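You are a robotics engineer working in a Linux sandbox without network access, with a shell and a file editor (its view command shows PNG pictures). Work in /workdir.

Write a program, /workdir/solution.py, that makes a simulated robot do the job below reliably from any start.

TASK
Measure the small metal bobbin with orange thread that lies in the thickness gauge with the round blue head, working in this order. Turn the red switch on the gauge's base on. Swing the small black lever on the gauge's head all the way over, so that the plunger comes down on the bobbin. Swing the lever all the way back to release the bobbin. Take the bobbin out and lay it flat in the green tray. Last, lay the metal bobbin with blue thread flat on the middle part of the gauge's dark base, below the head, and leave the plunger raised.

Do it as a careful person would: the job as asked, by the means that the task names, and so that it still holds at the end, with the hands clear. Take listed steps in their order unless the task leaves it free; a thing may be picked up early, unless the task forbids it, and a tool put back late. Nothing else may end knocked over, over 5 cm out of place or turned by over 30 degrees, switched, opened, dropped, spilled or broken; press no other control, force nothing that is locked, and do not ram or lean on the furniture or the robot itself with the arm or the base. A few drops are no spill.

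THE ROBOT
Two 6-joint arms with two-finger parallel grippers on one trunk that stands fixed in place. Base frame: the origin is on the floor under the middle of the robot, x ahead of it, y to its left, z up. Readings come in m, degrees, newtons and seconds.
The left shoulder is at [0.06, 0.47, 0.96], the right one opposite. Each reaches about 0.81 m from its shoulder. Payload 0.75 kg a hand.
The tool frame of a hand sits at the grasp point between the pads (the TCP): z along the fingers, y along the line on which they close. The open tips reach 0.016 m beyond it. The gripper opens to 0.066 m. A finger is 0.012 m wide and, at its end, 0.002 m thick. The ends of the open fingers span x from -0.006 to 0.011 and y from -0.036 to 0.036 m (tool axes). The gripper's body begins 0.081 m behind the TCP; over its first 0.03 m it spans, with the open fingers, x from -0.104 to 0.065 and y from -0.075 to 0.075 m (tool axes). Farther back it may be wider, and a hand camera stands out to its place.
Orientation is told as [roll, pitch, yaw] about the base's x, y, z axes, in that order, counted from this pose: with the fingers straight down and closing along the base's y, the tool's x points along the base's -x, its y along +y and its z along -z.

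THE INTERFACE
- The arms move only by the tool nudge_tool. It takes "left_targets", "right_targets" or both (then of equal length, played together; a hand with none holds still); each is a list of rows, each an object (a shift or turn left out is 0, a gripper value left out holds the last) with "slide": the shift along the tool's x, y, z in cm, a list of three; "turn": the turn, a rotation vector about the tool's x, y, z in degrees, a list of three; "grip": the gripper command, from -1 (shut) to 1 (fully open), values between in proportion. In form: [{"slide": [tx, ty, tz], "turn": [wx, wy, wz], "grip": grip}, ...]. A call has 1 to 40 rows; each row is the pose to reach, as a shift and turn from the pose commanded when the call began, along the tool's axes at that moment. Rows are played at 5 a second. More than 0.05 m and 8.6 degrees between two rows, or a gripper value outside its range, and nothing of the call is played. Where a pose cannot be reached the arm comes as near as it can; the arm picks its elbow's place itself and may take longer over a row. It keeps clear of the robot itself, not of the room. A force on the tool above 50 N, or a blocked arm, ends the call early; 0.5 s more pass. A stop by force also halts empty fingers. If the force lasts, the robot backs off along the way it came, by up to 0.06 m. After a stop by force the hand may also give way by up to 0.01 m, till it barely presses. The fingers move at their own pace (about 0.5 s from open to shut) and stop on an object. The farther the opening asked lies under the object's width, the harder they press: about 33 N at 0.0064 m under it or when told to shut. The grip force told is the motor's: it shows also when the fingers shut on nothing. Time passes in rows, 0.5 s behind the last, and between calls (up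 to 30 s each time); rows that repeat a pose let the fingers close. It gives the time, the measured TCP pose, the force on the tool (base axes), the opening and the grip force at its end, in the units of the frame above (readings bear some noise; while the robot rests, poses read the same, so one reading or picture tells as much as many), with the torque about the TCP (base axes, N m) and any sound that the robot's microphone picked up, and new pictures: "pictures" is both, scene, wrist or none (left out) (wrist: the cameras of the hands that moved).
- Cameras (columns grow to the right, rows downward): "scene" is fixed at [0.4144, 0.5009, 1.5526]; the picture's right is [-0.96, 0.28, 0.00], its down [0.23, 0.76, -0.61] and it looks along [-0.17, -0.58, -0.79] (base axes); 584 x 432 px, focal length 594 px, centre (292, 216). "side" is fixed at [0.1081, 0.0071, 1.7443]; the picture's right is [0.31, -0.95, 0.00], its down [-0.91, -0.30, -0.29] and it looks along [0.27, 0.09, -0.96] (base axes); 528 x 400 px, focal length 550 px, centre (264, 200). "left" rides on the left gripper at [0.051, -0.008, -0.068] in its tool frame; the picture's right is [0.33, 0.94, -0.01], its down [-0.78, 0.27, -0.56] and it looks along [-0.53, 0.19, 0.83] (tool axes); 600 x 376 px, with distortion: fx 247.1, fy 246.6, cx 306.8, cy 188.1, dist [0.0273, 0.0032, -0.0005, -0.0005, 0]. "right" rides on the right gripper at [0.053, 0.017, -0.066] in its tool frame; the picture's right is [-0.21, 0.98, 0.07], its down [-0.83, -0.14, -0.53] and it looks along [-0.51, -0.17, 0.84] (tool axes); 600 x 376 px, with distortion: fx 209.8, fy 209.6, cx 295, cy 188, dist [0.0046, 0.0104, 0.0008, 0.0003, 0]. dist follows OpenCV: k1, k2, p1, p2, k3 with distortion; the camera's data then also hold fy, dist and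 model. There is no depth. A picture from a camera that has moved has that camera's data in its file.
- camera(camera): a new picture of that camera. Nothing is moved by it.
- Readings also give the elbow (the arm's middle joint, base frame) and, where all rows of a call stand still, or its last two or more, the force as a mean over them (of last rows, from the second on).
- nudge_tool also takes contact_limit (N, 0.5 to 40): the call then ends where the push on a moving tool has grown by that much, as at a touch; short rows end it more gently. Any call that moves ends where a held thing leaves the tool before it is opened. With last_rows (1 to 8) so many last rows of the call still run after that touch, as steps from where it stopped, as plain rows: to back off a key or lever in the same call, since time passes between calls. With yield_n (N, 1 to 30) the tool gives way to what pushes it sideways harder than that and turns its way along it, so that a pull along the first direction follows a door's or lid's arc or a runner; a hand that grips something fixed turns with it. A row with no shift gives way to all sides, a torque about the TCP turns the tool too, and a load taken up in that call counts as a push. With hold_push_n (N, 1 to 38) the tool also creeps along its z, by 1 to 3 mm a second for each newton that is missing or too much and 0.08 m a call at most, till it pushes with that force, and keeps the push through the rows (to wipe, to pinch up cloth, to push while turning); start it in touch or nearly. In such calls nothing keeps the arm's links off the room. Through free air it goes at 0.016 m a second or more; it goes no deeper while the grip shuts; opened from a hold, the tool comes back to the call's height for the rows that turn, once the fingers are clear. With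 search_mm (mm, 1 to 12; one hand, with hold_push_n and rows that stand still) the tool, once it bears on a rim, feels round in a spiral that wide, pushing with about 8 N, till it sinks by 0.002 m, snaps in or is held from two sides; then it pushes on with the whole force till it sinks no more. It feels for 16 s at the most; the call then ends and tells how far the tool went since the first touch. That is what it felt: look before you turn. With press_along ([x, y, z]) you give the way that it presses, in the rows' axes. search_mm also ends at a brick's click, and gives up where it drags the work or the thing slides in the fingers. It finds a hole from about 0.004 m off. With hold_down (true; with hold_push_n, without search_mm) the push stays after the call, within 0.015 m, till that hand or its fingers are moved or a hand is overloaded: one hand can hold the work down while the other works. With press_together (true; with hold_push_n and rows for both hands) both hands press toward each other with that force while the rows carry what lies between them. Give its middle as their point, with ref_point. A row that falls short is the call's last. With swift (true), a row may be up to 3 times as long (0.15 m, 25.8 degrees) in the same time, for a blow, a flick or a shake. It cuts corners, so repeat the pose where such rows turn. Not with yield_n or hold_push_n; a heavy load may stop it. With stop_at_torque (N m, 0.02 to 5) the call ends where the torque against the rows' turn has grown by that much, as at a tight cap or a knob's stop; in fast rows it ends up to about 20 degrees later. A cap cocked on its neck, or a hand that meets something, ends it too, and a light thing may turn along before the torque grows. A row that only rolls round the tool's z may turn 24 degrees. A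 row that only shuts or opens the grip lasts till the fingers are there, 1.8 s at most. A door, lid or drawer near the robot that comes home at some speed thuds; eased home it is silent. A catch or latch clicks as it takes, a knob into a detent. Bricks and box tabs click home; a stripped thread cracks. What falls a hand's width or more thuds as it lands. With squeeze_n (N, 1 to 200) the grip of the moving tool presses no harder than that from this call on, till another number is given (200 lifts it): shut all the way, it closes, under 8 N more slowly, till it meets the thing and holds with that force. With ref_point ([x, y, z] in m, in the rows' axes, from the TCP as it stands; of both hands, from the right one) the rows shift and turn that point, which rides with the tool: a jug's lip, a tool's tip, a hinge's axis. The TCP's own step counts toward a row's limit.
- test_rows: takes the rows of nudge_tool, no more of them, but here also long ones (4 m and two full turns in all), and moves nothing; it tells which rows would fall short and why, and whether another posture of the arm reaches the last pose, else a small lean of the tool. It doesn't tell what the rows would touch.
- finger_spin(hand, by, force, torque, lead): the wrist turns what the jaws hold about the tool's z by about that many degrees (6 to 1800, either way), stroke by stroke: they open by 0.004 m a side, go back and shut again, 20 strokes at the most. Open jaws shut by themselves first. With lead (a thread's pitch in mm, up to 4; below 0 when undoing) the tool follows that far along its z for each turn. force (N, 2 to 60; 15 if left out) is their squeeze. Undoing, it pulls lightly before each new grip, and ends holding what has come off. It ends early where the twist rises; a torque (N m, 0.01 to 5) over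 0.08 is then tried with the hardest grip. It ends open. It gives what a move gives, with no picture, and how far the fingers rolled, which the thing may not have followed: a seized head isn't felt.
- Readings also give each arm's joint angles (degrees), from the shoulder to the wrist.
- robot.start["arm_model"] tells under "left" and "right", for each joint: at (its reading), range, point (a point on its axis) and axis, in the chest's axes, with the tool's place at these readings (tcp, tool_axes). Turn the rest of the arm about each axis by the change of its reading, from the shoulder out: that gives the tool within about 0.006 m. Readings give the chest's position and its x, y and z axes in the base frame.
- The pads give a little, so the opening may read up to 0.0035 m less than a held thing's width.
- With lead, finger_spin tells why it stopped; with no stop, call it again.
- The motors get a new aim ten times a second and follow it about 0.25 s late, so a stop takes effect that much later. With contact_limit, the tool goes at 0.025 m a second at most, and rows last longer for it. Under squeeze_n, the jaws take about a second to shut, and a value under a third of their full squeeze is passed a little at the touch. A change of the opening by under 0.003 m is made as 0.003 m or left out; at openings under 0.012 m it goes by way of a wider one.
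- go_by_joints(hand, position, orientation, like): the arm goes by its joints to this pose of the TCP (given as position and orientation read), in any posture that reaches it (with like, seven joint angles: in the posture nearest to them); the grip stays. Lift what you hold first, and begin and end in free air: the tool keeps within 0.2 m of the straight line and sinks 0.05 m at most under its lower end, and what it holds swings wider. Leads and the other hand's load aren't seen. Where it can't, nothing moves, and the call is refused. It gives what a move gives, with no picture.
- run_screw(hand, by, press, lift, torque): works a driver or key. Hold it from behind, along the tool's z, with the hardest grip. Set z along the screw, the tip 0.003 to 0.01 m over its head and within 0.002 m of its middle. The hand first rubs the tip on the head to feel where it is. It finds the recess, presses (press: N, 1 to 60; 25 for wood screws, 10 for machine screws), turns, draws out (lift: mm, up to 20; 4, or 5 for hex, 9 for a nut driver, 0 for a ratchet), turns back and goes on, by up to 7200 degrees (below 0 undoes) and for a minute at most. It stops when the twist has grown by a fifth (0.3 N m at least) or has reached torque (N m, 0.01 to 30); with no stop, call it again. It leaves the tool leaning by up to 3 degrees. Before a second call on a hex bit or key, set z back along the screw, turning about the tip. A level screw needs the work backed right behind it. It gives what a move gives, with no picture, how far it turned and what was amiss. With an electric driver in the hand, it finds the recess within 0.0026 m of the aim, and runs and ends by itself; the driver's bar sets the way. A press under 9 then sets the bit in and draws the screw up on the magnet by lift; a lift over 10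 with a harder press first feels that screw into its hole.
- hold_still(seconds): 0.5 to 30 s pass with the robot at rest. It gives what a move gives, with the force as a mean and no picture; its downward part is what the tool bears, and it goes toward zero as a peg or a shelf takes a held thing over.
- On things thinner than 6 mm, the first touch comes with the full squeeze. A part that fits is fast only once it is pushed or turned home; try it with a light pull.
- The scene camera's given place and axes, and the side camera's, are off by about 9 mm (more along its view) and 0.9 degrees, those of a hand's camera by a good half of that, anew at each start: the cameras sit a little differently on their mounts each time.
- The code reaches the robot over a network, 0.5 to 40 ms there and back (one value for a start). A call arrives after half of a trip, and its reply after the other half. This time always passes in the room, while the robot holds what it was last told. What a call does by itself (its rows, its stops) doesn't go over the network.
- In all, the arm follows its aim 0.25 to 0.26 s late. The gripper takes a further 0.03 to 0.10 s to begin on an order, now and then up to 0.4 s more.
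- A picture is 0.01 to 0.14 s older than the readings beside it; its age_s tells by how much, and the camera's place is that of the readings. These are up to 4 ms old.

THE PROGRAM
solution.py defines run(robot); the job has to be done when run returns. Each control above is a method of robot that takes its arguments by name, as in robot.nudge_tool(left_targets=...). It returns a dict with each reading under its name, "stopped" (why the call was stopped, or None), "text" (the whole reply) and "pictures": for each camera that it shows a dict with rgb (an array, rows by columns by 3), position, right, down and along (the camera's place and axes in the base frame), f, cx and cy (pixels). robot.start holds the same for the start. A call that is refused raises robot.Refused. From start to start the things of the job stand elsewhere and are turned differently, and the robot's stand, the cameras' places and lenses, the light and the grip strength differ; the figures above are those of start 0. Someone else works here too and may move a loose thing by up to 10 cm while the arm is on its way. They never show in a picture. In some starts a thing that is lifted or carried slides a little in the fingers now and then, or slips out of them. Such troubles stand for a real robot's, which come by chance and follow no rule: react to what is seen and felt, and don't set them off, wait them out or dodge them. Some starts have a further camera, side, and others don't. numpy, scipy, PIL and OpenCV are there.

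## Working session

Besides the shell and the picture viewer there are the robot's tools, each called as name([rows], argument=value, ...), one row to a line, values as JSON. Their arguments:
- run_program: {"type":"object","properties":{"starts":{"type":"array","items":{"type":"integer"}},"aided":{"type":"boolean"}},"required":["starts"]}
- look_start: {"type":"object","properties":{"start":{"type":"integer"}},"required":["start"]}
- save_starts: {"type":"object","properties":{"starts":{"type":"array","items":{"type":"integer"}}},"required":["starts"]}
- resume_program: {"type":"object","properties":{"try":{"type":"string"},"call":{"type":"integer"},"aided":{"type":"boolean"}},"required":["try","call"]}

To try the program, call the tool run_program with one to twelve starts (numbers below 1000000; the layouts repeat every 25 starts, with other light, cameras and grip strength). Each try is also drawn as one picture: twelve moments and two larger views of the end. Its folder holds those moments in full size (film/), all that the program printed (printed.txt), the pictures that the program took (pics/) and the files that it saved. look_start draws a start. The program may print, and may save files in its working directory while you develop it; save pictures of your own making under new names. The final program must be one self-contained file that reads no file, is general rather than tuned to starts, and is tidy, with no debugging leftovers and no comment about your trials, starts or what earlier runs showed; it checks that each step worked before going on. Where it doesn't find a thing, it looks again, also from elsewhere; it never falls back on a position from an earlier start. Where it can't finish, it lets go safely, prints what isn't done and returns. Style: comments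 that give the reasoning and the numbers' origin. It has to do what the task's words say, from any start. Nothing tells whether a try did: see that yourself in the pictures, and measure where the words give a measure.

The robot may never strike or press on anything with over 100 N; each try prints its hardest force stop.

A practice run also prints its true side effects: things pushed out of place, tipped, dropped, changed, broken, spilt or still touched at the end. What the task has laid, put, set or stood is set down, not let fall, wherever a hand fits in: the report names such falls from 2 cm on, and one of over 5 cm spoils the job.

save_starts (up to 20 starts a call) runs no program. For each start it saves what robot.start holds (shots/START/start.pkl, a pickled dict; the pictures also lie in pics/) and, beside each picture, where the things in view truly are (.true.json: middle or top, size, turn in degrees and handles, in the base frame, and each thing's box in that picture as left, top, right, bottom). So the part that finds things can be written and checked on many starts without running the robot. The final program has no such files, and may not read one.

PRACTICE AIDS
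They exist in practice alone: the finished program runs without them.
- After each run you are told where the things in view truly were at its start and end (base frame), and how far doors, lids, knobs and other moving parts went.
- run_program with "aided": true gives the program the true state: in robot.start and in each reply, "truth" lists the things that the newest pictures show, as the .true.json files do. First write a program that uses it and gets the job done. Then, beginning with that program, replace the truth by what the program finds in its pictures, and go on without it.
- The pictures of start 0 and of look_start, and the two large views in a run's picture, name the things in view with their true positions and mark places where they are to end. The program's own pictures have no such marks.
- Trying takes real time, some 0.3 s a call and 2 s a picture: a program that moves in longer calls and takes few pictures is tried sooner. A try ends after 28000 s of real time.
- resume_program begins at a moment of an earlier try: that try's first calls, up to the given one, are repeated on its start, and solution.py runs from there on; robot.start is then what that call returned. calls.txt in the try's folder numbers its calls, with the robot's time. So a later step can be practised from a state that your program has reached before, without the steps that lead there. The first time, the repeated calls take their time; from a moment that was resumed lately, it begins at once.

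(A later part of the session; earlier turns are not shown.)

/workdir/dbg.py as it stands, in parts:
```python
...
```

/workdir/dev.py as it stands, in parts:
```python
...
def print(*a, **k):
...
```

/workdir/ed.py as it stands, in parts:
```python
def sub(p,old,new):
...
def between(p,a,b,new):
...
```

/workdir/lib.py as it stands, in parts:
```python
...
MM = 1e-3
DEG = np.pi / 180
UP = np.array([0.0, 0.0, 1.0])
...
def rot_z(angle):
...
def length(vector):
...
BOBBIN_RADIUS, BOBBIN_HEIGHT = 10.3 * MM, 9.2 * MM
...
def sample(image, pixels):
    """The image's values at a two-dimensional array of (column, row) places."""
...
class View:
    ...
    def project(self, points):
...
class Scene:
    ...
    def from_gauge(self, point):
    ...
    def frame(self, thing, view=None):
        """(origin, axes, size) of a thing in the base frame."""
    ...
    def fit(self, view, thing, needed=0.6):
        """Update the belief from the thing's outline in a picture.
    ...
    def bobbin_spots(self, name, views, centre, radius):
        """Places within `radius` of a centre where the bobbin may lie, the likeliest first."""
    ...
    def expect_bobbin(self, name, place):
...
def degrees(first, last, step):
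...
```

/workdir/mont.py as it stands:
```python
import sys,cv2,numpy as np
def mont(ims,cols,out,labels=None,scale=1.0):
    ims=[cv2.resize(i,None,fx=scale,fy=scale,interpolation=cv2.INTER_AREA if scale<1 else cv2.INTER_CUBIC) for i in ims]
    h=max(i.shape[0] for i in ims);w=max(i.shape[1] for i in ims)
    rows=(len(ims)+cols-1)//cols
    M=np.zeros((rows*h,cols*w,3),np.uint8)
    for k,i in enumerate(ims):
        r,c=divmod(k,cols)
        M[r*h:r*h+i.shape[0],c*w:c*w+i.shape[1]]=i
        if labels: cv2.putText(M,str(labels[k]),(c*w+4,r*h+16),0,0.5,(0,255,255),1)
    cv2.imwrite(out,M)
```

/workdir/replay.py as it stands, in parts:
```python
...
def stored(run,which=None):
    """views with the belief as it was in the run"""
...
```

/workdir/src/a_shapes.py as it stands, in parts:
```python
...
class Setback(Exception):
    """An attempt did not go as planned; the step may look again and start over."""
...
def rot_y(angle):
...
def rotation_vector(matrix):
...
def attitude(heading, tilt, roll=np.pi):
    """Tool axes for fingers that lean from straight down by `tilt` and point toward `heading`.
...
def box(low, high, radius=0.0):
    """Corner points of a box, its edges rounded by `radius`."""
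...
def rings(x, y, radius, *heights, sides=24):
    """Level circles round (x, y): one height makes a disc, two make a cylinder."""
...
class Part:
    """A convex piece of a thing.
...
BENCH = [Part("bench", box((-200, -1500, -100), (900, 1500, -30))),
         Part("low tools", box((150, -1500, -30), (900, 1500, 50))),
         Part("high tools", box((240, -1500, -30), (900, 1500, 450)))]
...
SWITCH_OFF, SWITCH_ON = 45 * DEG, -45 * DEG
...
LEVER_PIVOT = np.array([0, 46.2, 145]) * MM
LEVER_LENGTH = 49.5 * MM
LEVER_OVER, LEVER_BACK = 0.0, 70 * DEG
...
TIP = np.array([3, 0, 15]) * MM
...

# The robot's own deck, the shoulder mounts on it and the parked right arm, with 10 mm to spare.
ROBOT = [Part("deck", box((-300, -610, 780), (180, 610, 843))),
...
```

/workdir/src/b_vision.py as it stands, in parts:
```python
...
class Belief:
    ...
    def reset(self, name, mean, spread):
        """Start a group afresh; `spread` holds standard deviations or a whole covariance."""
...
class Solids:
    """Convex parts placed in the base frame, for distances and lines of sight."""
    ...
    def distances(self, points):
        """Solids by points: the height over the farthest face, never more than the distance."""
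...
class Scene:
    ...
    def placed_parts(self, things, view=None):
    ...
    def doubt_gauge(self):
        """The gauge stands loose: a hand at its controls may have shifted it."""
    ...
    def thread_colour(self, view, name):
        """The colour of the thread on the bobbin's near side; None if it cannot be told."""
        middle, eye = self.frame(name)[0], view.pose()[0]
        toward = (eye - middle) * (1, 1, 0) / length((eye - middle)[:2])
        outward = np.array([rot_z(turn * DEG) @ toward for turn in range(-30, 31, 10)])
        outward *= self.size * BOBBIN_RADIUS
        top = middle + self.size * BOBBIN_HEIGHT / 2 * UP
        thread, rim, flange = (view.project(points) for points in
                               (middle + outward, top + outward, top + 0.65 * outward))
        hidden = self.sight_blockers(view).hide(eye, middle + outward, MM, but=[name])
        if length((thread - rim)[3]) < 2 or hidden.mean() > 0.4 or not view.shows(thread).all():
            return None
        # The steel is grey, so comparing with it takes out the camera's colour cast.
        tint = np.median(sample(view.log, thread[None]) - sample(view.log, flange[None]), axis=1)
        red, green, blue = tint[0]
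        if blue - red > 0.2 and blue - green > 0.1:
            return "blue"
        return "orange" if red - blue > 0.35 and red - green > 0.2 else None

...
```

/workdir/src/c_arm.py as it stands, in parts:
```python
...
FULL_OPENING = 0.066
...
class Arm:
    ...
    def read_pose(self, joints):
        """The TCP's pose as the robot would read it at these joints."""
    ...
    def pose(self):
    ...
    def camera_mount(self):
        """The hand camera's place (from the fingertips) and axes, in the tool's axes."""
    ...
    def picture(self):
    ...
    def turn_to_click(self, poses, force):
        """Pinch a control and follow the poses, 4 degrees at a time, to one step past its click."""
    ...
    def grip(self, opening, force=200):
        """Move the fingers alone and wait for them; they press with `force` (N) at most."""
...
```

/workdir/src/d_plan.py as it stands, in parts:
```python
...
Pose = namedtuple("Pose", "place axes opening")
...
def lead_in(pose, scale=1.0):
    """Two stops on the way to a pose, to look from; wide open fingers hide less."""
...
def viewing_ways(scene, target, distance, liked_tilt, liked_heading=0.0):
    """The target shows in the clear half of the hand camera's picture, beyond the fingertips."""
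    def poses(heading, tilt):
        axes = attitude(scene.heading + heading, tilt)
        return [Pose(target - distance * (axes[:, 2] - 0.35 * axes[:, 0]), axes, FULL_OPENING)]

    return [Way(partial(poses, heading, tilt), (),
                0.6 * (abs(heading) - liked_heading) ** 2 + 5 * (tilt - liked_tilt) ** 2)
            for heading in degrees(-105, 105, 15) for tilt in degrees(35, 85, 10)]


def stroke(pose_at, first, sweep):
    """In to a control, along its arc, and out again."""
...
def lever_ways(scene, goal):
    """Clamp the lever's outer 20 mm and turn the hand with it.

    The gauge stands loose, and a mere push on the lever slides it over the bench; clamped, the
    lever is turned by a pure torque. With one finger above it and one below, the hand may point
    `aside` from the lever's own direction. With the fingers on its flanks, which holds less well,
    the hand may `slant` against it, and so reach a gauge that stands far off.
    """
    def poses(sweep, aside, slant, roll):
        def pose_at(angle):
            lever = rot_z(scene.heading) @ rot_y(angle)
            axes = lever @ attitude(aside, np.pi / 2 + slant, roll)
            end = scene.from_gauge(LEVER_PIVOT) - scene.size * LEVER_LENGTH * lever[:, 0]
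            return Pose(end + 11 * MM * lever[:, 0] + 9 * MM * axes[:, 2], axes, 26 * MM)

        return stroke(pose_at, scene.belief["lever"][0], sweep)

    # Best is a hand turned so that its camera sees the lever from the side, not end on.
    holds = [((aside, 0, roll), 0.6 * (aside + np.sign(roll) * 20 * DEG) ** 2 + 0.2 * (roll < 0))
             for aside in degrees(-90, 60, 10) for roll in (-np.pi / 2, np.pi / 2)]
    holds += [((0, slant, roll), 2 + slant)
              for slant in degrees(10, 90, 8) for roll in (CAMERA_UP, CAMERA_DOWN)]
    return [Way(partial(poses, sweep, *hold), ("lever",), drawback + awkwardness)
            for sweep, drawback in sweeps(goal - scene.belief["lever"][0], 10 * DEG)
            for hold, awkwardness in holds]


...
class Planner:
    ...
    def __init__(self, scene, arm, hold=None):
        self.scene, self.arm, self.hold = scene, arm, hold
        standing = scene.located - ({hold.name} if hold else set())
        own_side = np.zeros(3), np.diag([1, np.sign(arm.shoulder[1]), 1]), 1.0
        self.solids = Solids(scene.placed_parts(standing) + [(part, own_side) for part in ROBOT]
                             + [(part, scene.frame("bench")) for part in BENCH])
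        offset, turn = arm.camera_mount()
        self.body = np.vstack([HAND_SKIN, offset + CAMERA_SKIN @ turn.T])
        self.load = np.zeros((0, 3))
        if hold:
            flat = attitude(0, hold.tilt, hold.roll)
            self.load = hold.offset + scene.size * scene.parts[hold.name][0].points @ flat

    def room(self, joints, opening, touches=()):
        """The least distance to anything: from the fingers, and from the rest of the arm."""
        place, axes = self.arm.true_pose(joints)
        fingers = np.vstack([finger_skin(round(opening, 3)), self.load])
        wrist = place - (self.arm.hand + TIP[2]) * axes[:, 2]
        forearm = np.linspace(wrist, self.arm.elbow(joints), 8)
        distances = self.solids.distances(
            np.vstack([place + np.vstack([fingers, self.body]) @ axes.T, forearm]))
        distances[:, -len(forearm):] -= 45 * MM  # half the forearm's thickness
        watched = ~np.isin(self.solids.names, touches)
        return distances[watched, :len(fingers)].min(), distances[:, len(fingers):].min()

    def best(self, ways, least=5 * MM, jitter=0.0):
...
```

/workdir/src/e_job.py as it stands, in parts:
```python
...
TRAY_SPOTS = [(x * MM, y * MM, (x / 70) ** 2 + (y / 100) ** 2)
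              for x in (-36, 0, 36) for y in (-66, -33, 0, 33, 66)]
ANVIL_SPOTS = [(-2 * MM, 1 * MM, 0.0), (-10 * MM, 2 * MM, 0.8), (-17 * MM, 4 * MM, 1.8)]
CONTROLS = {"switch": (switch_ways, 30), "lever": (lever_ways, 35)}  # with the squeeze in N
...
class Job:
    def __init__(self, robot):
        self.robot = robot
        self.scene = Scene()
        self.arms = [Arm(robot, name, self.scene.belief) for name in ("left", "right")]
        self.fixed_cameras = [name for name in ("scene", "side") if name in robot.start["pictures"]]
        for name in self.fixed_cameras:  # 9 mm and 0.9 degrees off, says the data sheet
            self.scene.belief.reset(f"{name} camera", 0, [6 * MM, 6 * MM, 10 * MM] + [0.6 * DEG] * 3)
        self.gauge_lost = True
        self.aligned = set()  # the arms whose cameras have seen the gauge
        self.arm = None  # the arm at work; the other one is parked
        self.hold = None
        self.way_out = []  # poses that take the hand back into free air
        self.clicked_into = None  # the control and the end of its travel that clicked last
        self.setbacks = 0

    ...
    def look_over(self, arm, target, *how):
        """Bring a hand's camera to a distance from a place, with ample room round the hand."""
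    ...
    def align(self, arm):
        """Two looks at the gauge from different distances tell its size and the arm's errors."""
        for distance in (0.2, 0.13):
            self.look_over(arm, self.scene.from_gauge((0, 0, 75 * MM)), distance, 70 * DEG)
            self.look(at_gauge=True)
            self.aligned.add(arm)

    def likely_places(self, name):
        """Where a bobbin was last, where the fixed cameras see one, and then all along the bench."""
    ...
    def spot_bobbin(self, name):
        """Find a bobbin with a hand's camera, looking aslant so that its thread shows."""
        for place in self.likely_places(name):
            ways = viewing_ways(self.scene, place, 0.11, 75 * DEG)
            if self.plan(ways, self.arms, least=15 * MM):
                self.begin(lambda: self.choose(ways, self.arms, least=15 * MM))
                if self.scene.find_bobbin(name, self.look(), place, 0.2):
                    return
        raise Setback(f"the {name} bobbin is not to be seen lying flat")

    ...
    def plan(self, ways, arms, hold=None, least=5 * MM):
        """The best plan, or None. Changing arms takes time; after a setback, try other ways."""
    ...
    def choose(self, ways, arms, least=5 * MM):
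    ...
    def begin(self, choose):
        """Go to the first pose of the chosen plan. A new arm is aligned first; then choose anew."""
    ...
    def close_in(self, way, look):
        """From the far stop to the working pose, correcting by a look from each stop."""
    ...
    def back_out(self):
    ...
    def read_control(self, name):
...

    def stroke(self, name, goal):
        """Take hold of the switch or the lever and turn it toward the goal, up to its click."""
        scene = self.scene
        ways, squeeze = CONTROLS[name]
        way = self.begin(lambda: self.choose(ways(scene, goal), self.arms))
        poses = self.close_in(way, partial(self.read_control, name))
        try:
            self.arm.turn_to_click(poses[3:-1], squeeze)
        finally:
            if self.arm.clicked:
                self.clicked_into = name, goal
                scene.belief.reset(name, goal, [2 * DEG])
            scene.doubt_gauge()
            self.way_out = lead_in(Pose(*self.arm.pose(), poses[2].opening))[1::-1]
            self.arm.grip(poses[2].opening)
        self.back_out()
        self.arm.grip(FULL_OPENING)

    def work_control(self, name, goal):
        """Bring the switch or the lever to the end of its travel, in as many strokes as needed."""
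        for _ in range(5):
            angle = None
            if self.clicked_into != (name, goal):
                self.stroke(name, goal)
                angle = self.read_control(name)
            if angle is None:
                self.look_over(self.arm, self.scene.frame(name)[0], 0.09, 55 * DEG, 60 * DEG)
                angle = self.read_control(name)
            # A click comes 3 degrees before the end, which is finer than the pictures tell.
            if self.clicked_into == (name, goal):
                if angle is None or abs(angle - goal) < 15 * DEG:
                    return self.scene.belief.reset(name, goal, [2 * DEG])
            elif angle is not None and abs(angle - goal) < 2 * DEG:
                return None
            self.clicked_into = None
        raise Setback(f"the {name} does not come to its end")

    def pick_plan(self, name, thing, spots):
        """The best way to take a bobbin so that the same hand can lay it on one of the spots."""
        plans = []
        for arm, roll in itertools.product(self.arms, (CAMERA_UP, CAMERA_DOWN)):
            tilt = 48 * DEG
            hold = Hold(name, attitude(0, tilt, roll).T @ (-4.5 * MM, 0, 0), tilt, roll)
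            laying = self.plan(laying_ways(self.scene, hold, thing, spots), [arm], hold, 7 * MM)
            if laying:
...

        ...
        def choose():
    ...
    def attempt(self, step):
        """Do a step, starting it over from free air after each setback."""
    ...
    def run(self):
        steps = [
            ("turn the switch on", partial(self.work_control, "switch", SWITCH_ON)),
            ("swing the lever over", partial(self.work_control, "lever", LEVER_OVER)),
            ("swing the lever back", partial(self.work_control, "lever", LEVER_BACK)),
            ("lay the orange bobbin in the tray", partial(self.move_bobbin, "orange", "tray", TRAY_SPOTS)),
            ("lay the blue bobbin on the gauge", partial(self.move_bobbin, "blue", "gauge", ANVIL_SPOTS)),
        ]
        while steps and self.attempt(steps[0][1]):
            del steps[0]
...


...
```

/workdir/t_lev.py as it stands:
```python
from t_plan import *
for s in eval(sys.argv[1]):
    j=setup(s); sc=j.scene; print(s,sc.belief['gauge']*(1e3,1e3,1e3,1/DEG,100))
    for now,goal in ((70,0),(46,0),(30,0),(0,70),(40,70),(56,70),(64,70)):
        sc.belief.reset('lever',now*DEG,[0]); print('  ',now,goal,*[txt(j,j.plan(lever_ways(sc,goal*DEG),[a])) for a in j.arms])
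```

View /workdir/pics/m1.jpg

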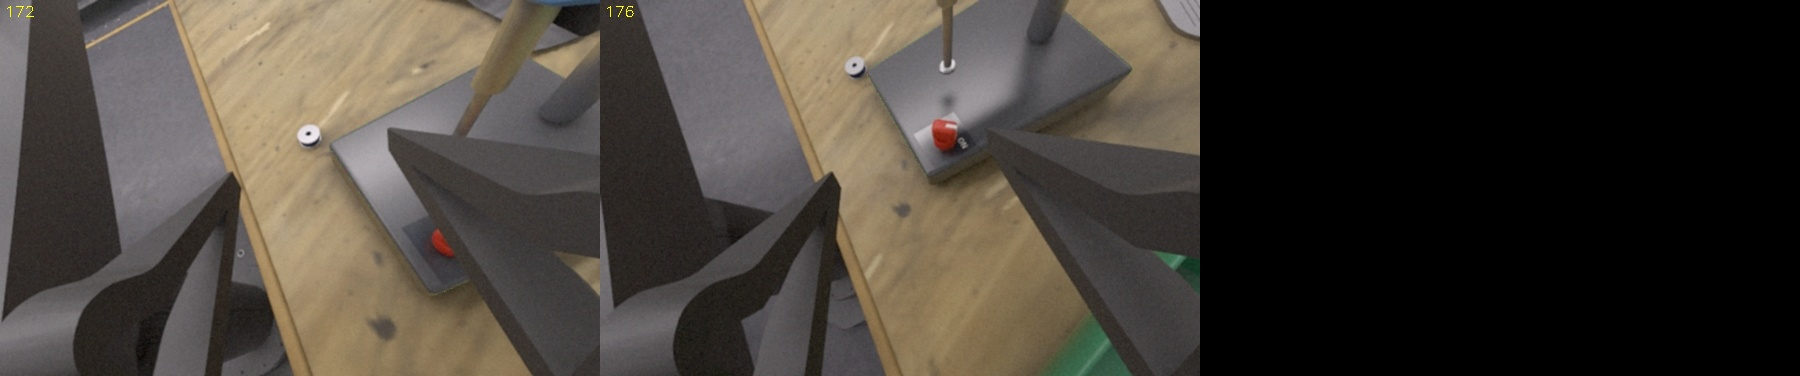

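```bash
cd /workdir && export OMP_NUM_THREADS=1 && cat > t_thread.py <<'E'
from replay import *
import re,os
ims=[];lab=[]
for run in sys.argv[1:]:
  txt=open(f'runs/{run}/dev.txt').read()
  rows=[(int(a),n,r) for a,n,r in re.findall(r'\[(\d+)\] bobbin (\w+) \S+ (.*)',txt)]
  for i,j,v,rep in stored(run,[r[0] for r in rows]):
    sc=j.scene; _,n,res=[r for r in rows if r[0]==i][0]
    if res=='False':
        sp=sc.bobbin_spots(n,[v],sc.frame('gauge')[0],.25)
        if not sp: print(run,i,'no spot'); continue
        sc.expect_bobbin(n,sp[0]); print(run,i,'fit',sc.fit(v,n))
    middle,eye=sc.frame(n)[0],v.pose()[0]
    toward=(eye-middle)*(1,1,0)/length((eye-middle)[:2]); out=np.array([rot_z(t*DEG)@toward for t in range(-30,31,10)])*sc.size*BOBBIN_RADIUS
    top=middle+sc.size*BOBBIN_HEIGHT/2*UP
    th,rim,fl=(v.project(p) for p in (middle+out,top+out,top+.65*out))
    r,g,b=np.median(sample(v.log,th[None])-sample(v.log,fl[None]),axis=1)[0]
    el=np.degrees(np.arctan2((eye-middle)[2],length((eye-middle)[:2])))
    c=v.project(middle); R_=int(length(v.project(middle+np.cross(UP,toward)*.011)-c)*1.4)+2
    M=np.array([[75/R_,0,75-c[0]*75/R_],[0,75/R_,75-c[1]*75/R_]])
    im=cv2.warpAffine(v.rgb.astype(np.uint8),M,(150,150),flags=cv2.INTER_CUBIC)
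    cv2.putText(im,f'{b-r:.2f} {b-g:.2f} {el:.0f}',(2,145),0,.45,(255,255,255),1)
    ims.append(im); lab.append(f'{run[9:]}:{i}')
mont(ims,12,'pics/m1.jpg',lab)
E
python3 t_thread.py 012_start19 012_start20 012_start4 012_start13 012_start10 012_start11 011_start2 011_start5
```

```text
Traceback (most recent call last):
  File "/workdir/t_thread.py", line 13, in <module>
    middle,eye=sc.frame(n)[0],v.pose()[0]
               ~~~~~~~~^^^
  File "/workdir/lib.py", line 529, in frame
    state, axes = self.belief[thing], rot_z(self.heading)
                  ~~~~~~~~~~~^^^^^^^
  File "/workdir/lib.py", line 248, in __getitem__
    return self.mean[self.index[name]]
                     ~~~~~~~~~~^^^^^^
KeyError: 'orange'
```

View /workdir/pics/m1.jpg

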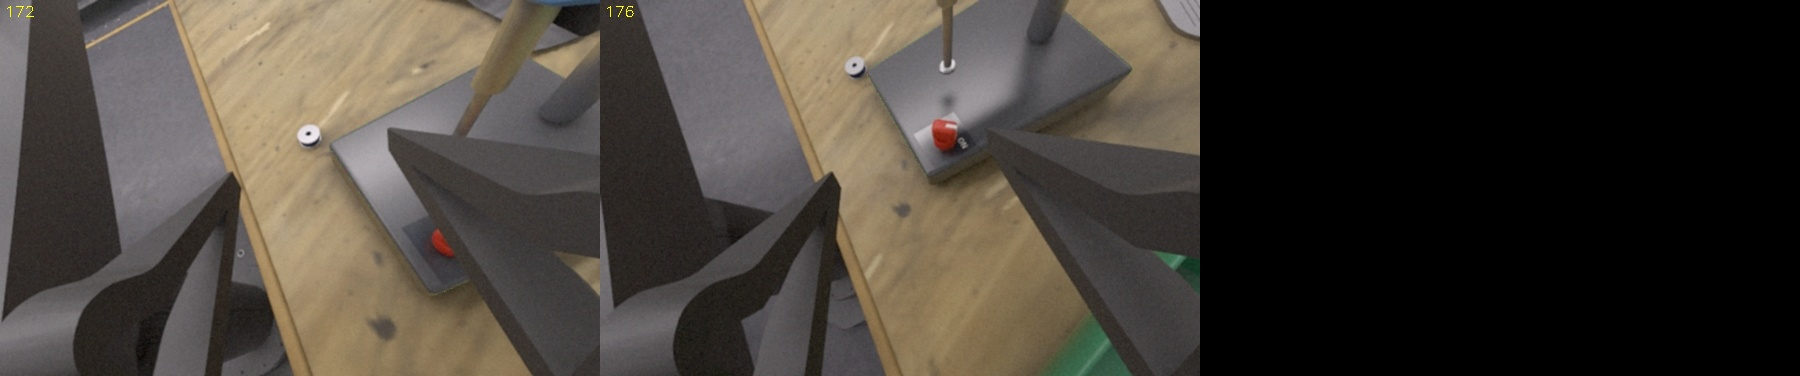

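```bash
cd /workdir && export OMP_NUM_THREADS=1 && python3 - <<'E'
s=open('t_thread.py').read()
s=s.replace("    middle,eye=sc.frame","    else: sc.expect_bobbin(n,sc.from_gauge(np.array(eval(res,{'array':np.array})[0])*MM))\n    middle,eye=sc.frame")
open('t_thread.py','w').write(s)
E
python3 t_thread.py 012_start19 012_start20 012_start4 012_start13 012_start10 012_start11 011_start2 011_start5
```

```text
012_start19 172 fit 1.0
012_start19 174 fit 1.0
012_start4 224 fit 1.0
012_start4 226 fit 1.0
012_start4 228 fit 0.9722222222222222
012_start13 190 fit 1.0
012_start13 192 fit 1.0
```

View /workdir/pics/m1.jpg

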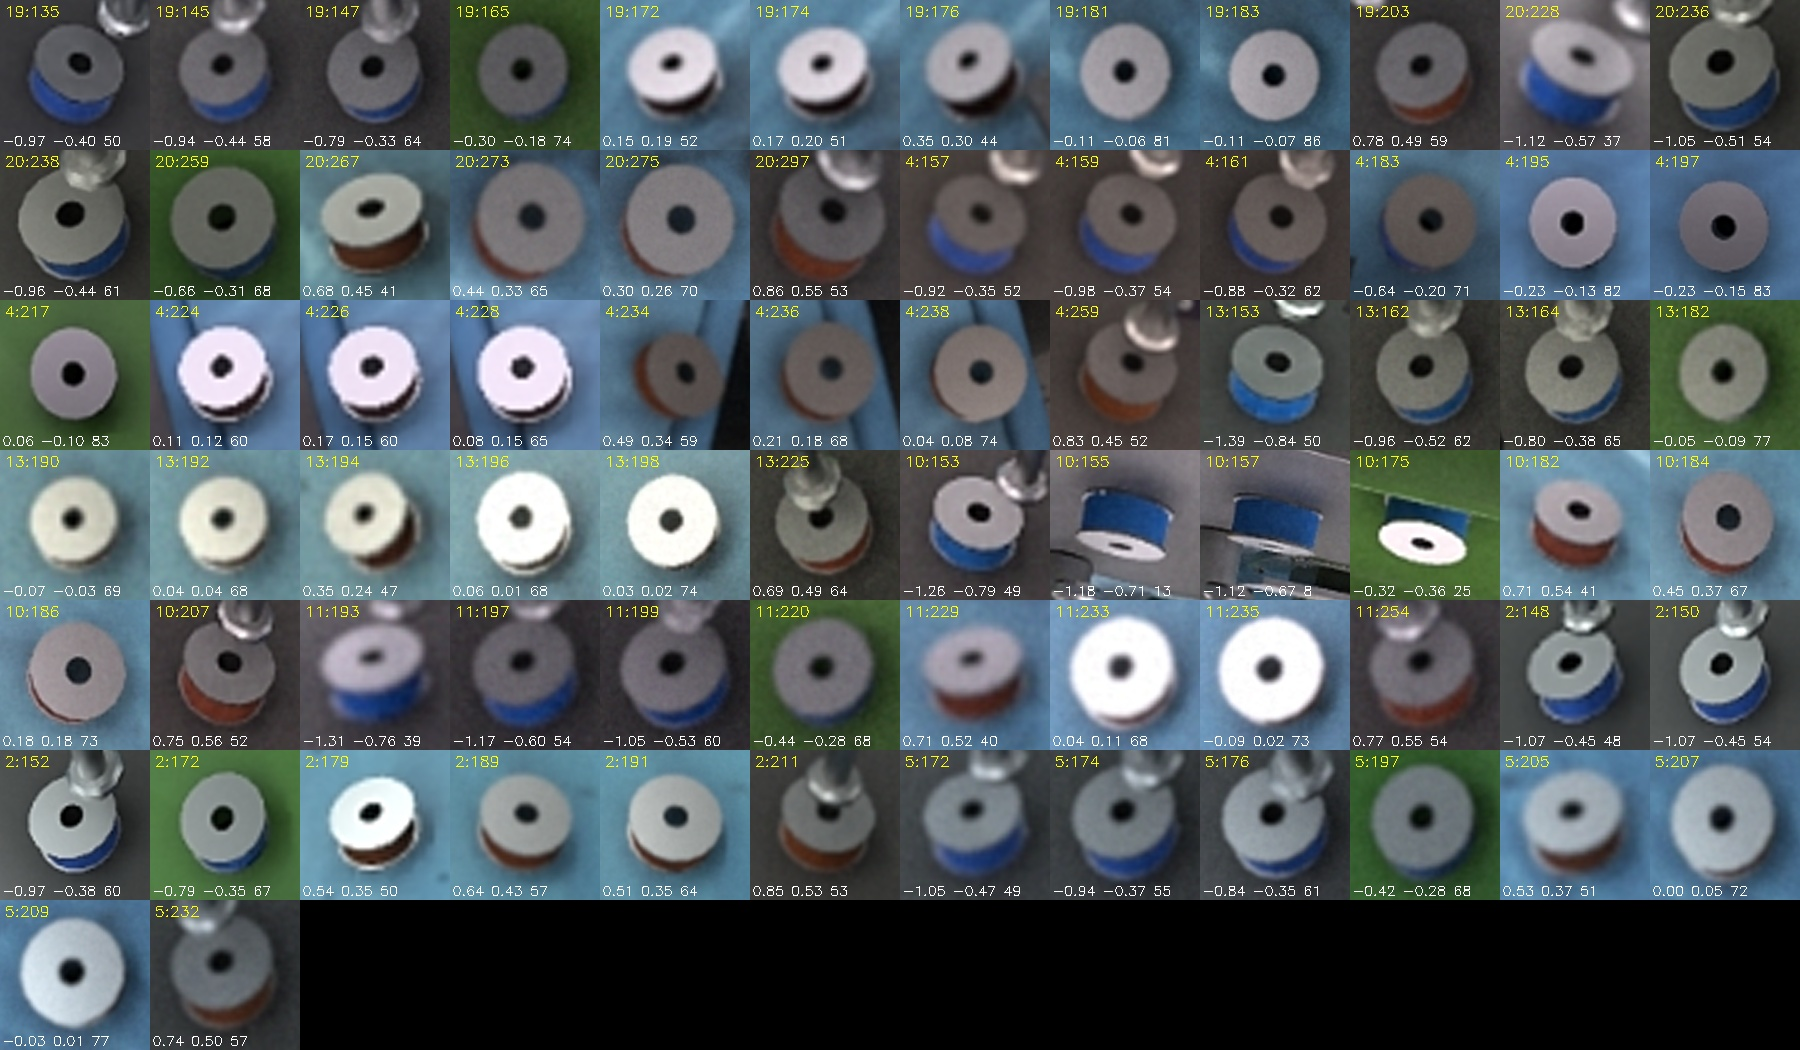

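```bash
cd /workdir && export OMP_NUM_THREADS=1 && python3 - <<'E'
from ed import *
S='a_shapes.py'; V='b_vision.py'; A='c_arm.py'; P='d_plan.py'; J='e_job.py'
sub(V,'''        if blue - red > 0.2 and blue - green > 0.1:
''','''        if blue - red > 0.07 and blue - green > 0.1:  # in the flange's shade it is nearly black
''')
sub(P,'''    """The target shows in the clear half of the hand camera's picture, beyond the fingertips."""''',
'''    """Point the fingers at the target: it then shows in the clear half of the hand's picture."""''')
sub(P,"target - distance * (axes[:, 2] - 0.35 * axes[:, 0])","target - distance * axes[:, 2]")
sub(J,"self.scene.from_gauge((0, 0, 75 * MM)), distance, 70 * DEG)","self.scene.from_gauge((0.025, 0, 0.125)), distance, 70 * DEG)")
between(J,"        for place in self.likely_places(name):","            if self.plan(ways, self.arms, least=15",'''        for place, heading in zip(self.likely_places(name), itertools.cycle((0, 60 * DEG))):
            ways = viewing_ways(self.scene, place, 0.15, 65 * DEG, heading)
''')
between(S,"# The robot's own deck",None,'''# The robot's own deck, the shoulder mounts on it and the parked right arm.
ROBOT = [Part("deck", box((-300, -602, 788), (172, 602, 835))),
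         Part("parked arm", box((-150, -560, 1080), (330, -380, 1420))),
         Part("mount", rings(60, -470, 77, 833, 982, sides=8)),
         Part("mount", rings(60, 470, 77, 833, 982, sides=8))]
''')
between(P,"        own_side = np.zeros(3)","        offset, turn = arm.camera_mount()",'''        robot = [(part, (np.zeros(3), np.diag([1, np.sign(arm.shoulder[1]), 1]), 1.0))
                 for part in ROBOT]
        self.robot = Solids(robot)
        self.solids = Solids(scene.placed_parts(standing) + robot
                             + [(part, scene.frame("bench")) for part in BENCH])
''')
sub(P,'''        return distances[watched, :len(fingers)].min(), distances[:, len(fingers):].min()
''','''        # The robot refuses to bring the hand, as it reads it, within about a centimetre of itself.
        place, axes = self.arm.read_pose(joints)
        allowed = self.robot.distances(place + (self.body + TIP) @ axes.T).min() - 9 * MM
        return (distances[watched, :len(fingers)].min(),
                min(distances[:, len(fingers):].min(), allowed))
''')
# lever: bear down on the gauge in a flank pinch
between(P,"    `aside` from the lever's own direction. With","    # Best is a hand turned",'''    `aside` from the lever's own direction. With the fingers on its flanks the hand may `slant`
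    against it, and so reach a gauge that stands far off. That grip passes little torque, so it
    also bears on the upright lever toward its pivot, which holds the gauge to the bench.
    """
    def poses(sweep, aside, slant, roll):
        def pose_at(angle):
            lever = rot_z(scene.heading) @ rot_y(angle)
            axes = lever @ attitude(aside, np.pi / 2 + slant, roll)
            end = scene.from_gauge(LEVER_PIVOT) - scene.size * LEVER_LENGTH * lever[:, 0]
            inward = 11 * MM + (6 * MM * np.sin(angle) ** 2 if slant and angle != now else 0)
            return Pose(end + inward * lever[:, 0] + 9 * MM * axes[:, 2], axes, 26 * MM)

        now = scene.belief["lever"][0]
        return stroke(pose_at, now, sweep)

''')
between(J,"    def stroke(self, name, goal):","    def pick_plan(",'''    def stroke(self, name, goal):
        """Take hold of the switch or the lever and turn it toward the goal, up to its click."""
        scene = self.scene
        ways, squeeze = CONTROLS[name]
        way = self.begin(lambda: self.choose(ways(scene, goal), self.arms))
        poses = self.close_in(way, partial(self.read_control, name))
        try:
            self.arm.turn_to_click(poses[3:-1], squeeze)
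        finally:
            place, axes = self.arm.pose()
            swept = length(rotation_vector(axes @ poses[2].axes.T))
            if self.arm.clicked or swept > abs(goal - scene.belief[name][0]) + 5 * DEG:
                self.taken_home = name, goal
                scene.belief.reset(name, goal, [2 * DEG])
            scene.doubt_gauge()
            self.way_out = lead_in(Pose(place, axes, poses[2].opening))[1::-1]
            self.arm.grip(poses[2].opening)
        self.back_out()
        self.arm.grip(FULL_OPENING)

    def work_control(self, name, origin, goal):
        """Bring the switch or the lever to the other end of its travel, stroke by stroke."""
        for _ in range(5):
            angle = None
            if self.taken_home != (name, goal):
                self.stroke(name, goal)
                angle = self.read_control(name)
            if angle is None:
                self.look_over(self.arm, self.scene.frame(name)[0], 0.11, 55 * DEG, 60 * DEG)
                angle = self.read_control(name)
            # A picture may err by 7 degrees, and from that near the detent draws the control in.
            short = None if angle is None else (goal - angle) * np.sign(goal - origin)
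            if (short is None or short < 12 * DEG if self.taken_home == (name, goal)
                    else short is not None and short < 2 * DEG):
                self.scene.belief.reset(name, goal, [2 * DEG])
                return
            self.taken_home = None
        raise Setback(f"the {name} does not come to its end")

''')
sub(J,"self.clicked_into = None  # the control and the end of its travel that clicked last","self.taken_home = None  # (control, end) after a stroke that clicked or went all the way")
E
./build.sh dev.py; python3 t_lev.py '[10,11]'; time ./par.sh t_plan.py SB | cut -c1-330 | sed 's/r[0-9]*\/[0-9]*l[0-9]*//g'
```

```text
unused [] long [755, 771, 1452, 1467, 1513, 1547, 1611, 1887, 1888]
10 [711. 477. 791.   6.  96.]
   70 0 l-1.8[-40,0,58,0]r1/29l14 -
   46 0 l3.7[-56,-30,0,90]r11/62l24 -
   30 0 l3.7[-40,-30,0,90]r10/62l24 -
   0 70 l2.7[64,-30,0,90]r10/66l20 -
   40 70 l2.7[24,-20,0,90]r12/67l19 -
   56 70 - -
   64 70 - -
11 [ 694. -504.  877.    6.  106.]
   70 0 - r-1.0[-24,0,10,0]r3/62l10
   46 0 - r3.7[-56,-30,0,90]r13/66l39
   30 0 - r3.7[-40,-30,0,90]r12/71l39
   0 70 - r2.5[56,-30,0,90]r12/65l30
   40 70 - r2.4[24,-20,0,90]r14/69l7
   56 70 - r0.9[16,0,18,0]r3/62l28
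   64 70 - r1.1[16,0,26,0]r4/59l25
0 r1.3[45,-62,60,0] r2.8[70,-75,60,0] r2.9[70,-45,60,0] r3.2[25,-30,52,180] Or3.7[0,54,57] >r3.5[0,0,-15,40,57] n4z59x-65 Br4.4[75,40,57] >r2.5[0,0,0,54,57] n3z61x-113FLIP 27
1 r2.8[105,-110,60,0] r3.5[10,-67,52,180] r3.6[115,-45,52,180] r3.7[115,-30,52,180] Or3.9[-20,54,57] >r3.1[0,0,-75,36,57] n3z42x-67 Br5.7[0,40,57] >r3.0[0,0,-20,54,57] n1z35x-70 35
2 r1.0[15,-30,44,180] r1.9[10,-27,44,180] r2.7[100,-29,52,180] r3.2[100,-22,52,180] Or3.5[0,54,57] >r3.6[0,0,0,40,57] n2z45x-64 Bl4.7[0,52,57] >l3.4[0,0,-10,54,57] n1z36x-98 25
3 r1.3[30,-46,44,180] r2.2[70,-75,44,180] r2.8[40,-45,44,180] r3.4[25,-30,44,180] Or3.4[0,54,57] >r3.4[0,0,-15,40,57] n1z41x-65 Br5.1[60,40,57] >r2.4[-1,0,10,52,57] n1z38x-87 22
4 l0.8[30,-62,52,0] r1.9[70,-75,52,0] r2.2[115,-29,44,180] r2.7[115,-22,44,180] Ol2.0[-90,56,57] RELAYl3.2[-6,9,-90,40,57] n1z38x-100 Or2.6[90,40,26] >r3.1[0,0,-30,32,57] n3z218x-113FLIP Bl2.8[-120,40,57] >l1.7[0,0,-70,58,57] n1z49x-127 210
5 r1.8[30,-78,52,180] r3.1[10,-59,52,180] r3.1[-20,-29,52,180] r3.2[115,-14,52,180] Or4.1[0,56,57] >r3.6[0,0,-30,40,57] n3z45x-57 Br5.4[0,36,57] >r2.8[0,0,-20,54,57] n1z35x-110 24
6 r1.1[30,-46,44,180] r1.8[10,-27,52,180] r2.4[85,-37,44,180] r3.3[25,-30,44,180] Or3.5[0,56,57] >r3.3[0,0,-75,40,57] n2z45x-61 Br5.5[30,56,57] >r3.1[-1,0,0,54,57] n1z32x-126 23
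7 r1.8[105,-110,52,0] r2.6[70,-75,52,0] r2.7[40,-45,52,0] r2.9[70,-30,60,0] Or3.1[0,54,26] >r3.3[0,0,-45,40,57] n3z47x-26 Br4.8[45,28,57] >r0.9[-1,0,0,46,26] n3z44x-86 37
8 r0.9[30,-30,36,180] r1.4[10,-19,52,180] r2.6[85,-29,44,180] r3.1[85,-22,44,180] Ol2.4[-10,54,57] RELAYl2.9[-6,-6,-45,40,57] n1z35x-102 Or5.0[0,36,57] >r3.9[0,0,-45,36,57] n1z36x-101 Bl5.3[0,52,57] >l3.5[0,0,-10,54,57] n1z35x-134 44
9 r2.7[105,-110,60,0] r2.8[100,-75,60,0] r2.9[100,-45,60,0] r3.1[25,-30,52,180] Or3.8[0,54,57] >r3.5[0,0,-30,40,57] n1z41x-77 Br5.2[30,52,57] >r3.2[0,0,0,54,57] n1z37x-112 22
10 l0.9[30,-86,60,0] l2.3[10,-59,60,0] l2.4[-20,-29,60,0] l2.7[-35,-14,60,0] Ol3.3[0,60,57] >l3.0[0,0,0,44,57] n3z39x-62FLIP Bl4.9[-30,40,57] >l2.2[0,0,-30,56,57] n1z40x-57 16
11 r1.2[45,-46,36,180] r1.3[-35,-19,52,180] r3.1[40,-45,36,180] r3.3[-35,-22,52,180] Or3.7[-40,54,57] >r3.2[0,-2,-45,40,57] n3z41x-96 Br5.5[-15,40,57] >r3.2[0,0,-40,48,57] n1z33x-76 20
12 r2.4[45,-94,60,0] r2.5[10,-59,60,0] r3.3[-20,-29,52,180] r3.4[-35,-14,52,180] Or3.5[-20,54,57] >r3.0[0,0,15,36,57] n2z67x-62FLIP Br5.6[0,40,57] >r2.8[0,0,-20,54,57] n1z38x-63 26
13 r0.4[105,-30,52,180] r1.4[115,-43,52,180] r2.8[115,-37,60,0] r3.1[100,-22,52,180] Or2.6[-50,48,26] >r2.7[0,-2,-30,24,57] n5z125x-134 Br2.8[60,24,26] >r-0.7[-1,0,-50,46,26] n3z58x-63 54
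14 r1.1[30,-46,44,180] r1.8[10,-27,52,180] r3.1[100,-37,52,180] r3.6[100,-30,52,180] Or3.6[0,54,57] >r3.3[0,0,-60,36,57] n4z48x-58 Bl4.4[15,40,57] >l3.0[0,0,-10,52,57] n1z34x-68 23
15 r2.6[45,-94,60,0] r3.5[10,-67,52,180] r3.6[-20,-37,52,180] r3.6[-35,-22,52,180] Or3.8[0,56,57] >r3.5[0,0,-45,40,57] n4z43x-59 Br5.5[0,40,57] >r2.7[0,0,-10,56,57] n1z35x-61 27
16 l1.5[30,-78,60,0] l2.6[10,-59,60,0] l2.9[55,-29,44,180] l3.4[55,-30,44,180] Ol3.4[-30,56,57] >l3.1[0,0,0,40,57] n2z118x-71FLIP Bl5.3[-15,40,57] >l2.5[0,0,-30,54,57] n1z36x-60 36
17 l1.6[30,-62,52,180] l2.5[10,-59,60,180] r3.2[40,-45,44,180] l3.4[25,-30,44,180] Or3.7[0,54,57] >r3.2[0,2,-60,40,57] n3z39x-64 Bl4.6[0,40,57] >l3.3[0,0,-10,54,57] n1z34x-72 25
18 l1.8[30,-70,52,180] l2.5[10,-59,60,0] l3.3[40,-45,52,180] l3.4[40,-30,52,180] Ol2.5[0,54,57] RELAYl3.2[-3,-9,-30,32,57] n1z37x-64 Or4.8[-30,32,57] >r3.8[0,0,-30,32,57] n1z39x-50 Bl4.8[60,40,57] >l2.9[0,0,0,54,57] n1z40x-105 53
19 r1.4[45,-62,52,0] r2.8[70,-75,52,0] r3.0[70,-45,52,0] r3.1[70,-30,52,0] Or3.5[-30,54,57] >r3.3[0,0,-60,40,57] n3z138x-85 Br4.9[-30,28,57] >r1.4[-1,0,-40,48,57] n1z38x-68 46
20 r1.5[15,-54,44,180] r2.5[10,-51,44,180] r3.0[115,-45,44,180] r3.1[25,-30,44,180] Or4.0[0,54,57] >r3.3[0,-2,-60,40,57] n2z49x-60 Bl4.3[-30,40,57] >l3.0[0,0,-10,54,57] n1z33x-58 24
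21 r1.2[30,-54,44,180] r2.1[10,-35,44,180] r2.9[100,-45,44,180] r3.1[100,-30,44,180] Or3.8[0,56,57] >r3.2[0,0,-15,36,57] n2z46x-57 Bl4.4[0,40,57] >l2.8[0,0,-10,54,57] n1z34x-59 27
22 r2.6[45,-94,60,0] r2.8[100,-75,44,180] r3.4[55,-45,52,180] r3.4[-35,-22,52,180] Or3.9[0,54,57] >r2.9[0,0,0,36,57] n3z57x-62 Br5.4[-30,40,57] >r3.0[0,0,-30,52,57] n1z42x-57 28
23 r1.0[30,-46,44,180] r1.8[10,-27,44,180] r2.7[40,-45,60,0] r3.2[25,-30,52,180] Or3.7[0,54,57] >r3.4[0,0,0,40,57] n1z47x-76 Bl4.5[15,40,57] >l3.0[0,0,-10,54,57] n1z38x-67 24
24 r0.9[45,-54,60,0] r2.6[70,-75,60,0] r2.7[70,-45,60,0] r3.0[25,-30,52,180] Or3.1[0,54,57] >r3.5[0,0,-15,40,57] n2z52x-65 Bl4.4[30,44,57] >l3.4[0,0,0,54,57] n1z38x-119 25
real	9m21.348s
user	12m38.826s
sys	2m41.049s
```

```bash
cd /workdir && export OMP_NUM_THREADS=1 && python3 - <<'E'
from ed import *
S='a_shapes.py'; V='b_vision.py'; A='c_arm.py'; P='d_plan.py'; J='e_job.py'
between(P,"            inward = 11 * MM + (6","\n        now = scene.belief[\"lever\"][0]",'''            place = end + 11 * MM * lever[:, 0] + 9 * MM * axes[:, 2]
            if slant:
                bearing = 6 * MM * np.sin(angle) ** 2 * (angle < now)
                place = end + (7 * MM + bearing) * lever[:, 0] + 2 * MM * axes[:, 2]
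            return Pose(place, axes, 26 * MM)
''')
between(J,"        steps = [","        while steps and",'''        steps = [
            ("turn the switch on", self.work_control, "switch", SWITCH_OFF, SWITCH_ON),
            ("swing the lever over", self.work_control, "lever", LEVER_BACK, LEVER_OVER),
            ("swing the lever back", self.work_control, "lever", LEVER_OVER, LEVER_BACK),
            ("lay the orange bobbin in the tray", self.move_bobbin, "orange", "tray", TRAY_SPOTS),
            ("lay the blue bobbin on the gauge", self.move_bobbin, "blue", "gauge", ANVIL_SPOTS),
        ]
''')
sub(J,"self.attempt(steps[0][1])","self.attempt(partial(*steps[0][1:]))")
E
./build.sh dev.py; python3 t_lev.py '[10,11]' | grep -v "^   [034]"
```

```text
unused [] long [755, 771, 1455, 1470, 1516, 1550, 1614]
10 [711. 477. 791.   6.  96.]
   70 0 l-1.0[-40,0,58,0]r5/27l13 -
   56 70 l1.5[16,0,10,0]r9/72l26 -
   64 70 l1.6[16,0,18,0]r9/69l22 -
11 [ 694. -504.  877.    6.  106.]
   70 0 - r-0.8[-24,0,10,0]r8/69l8
   56 70 - r1.3[16,0,18,0]r11/71l27
   64 70 - r1.4[16,0,26,0]r11/71l24
```

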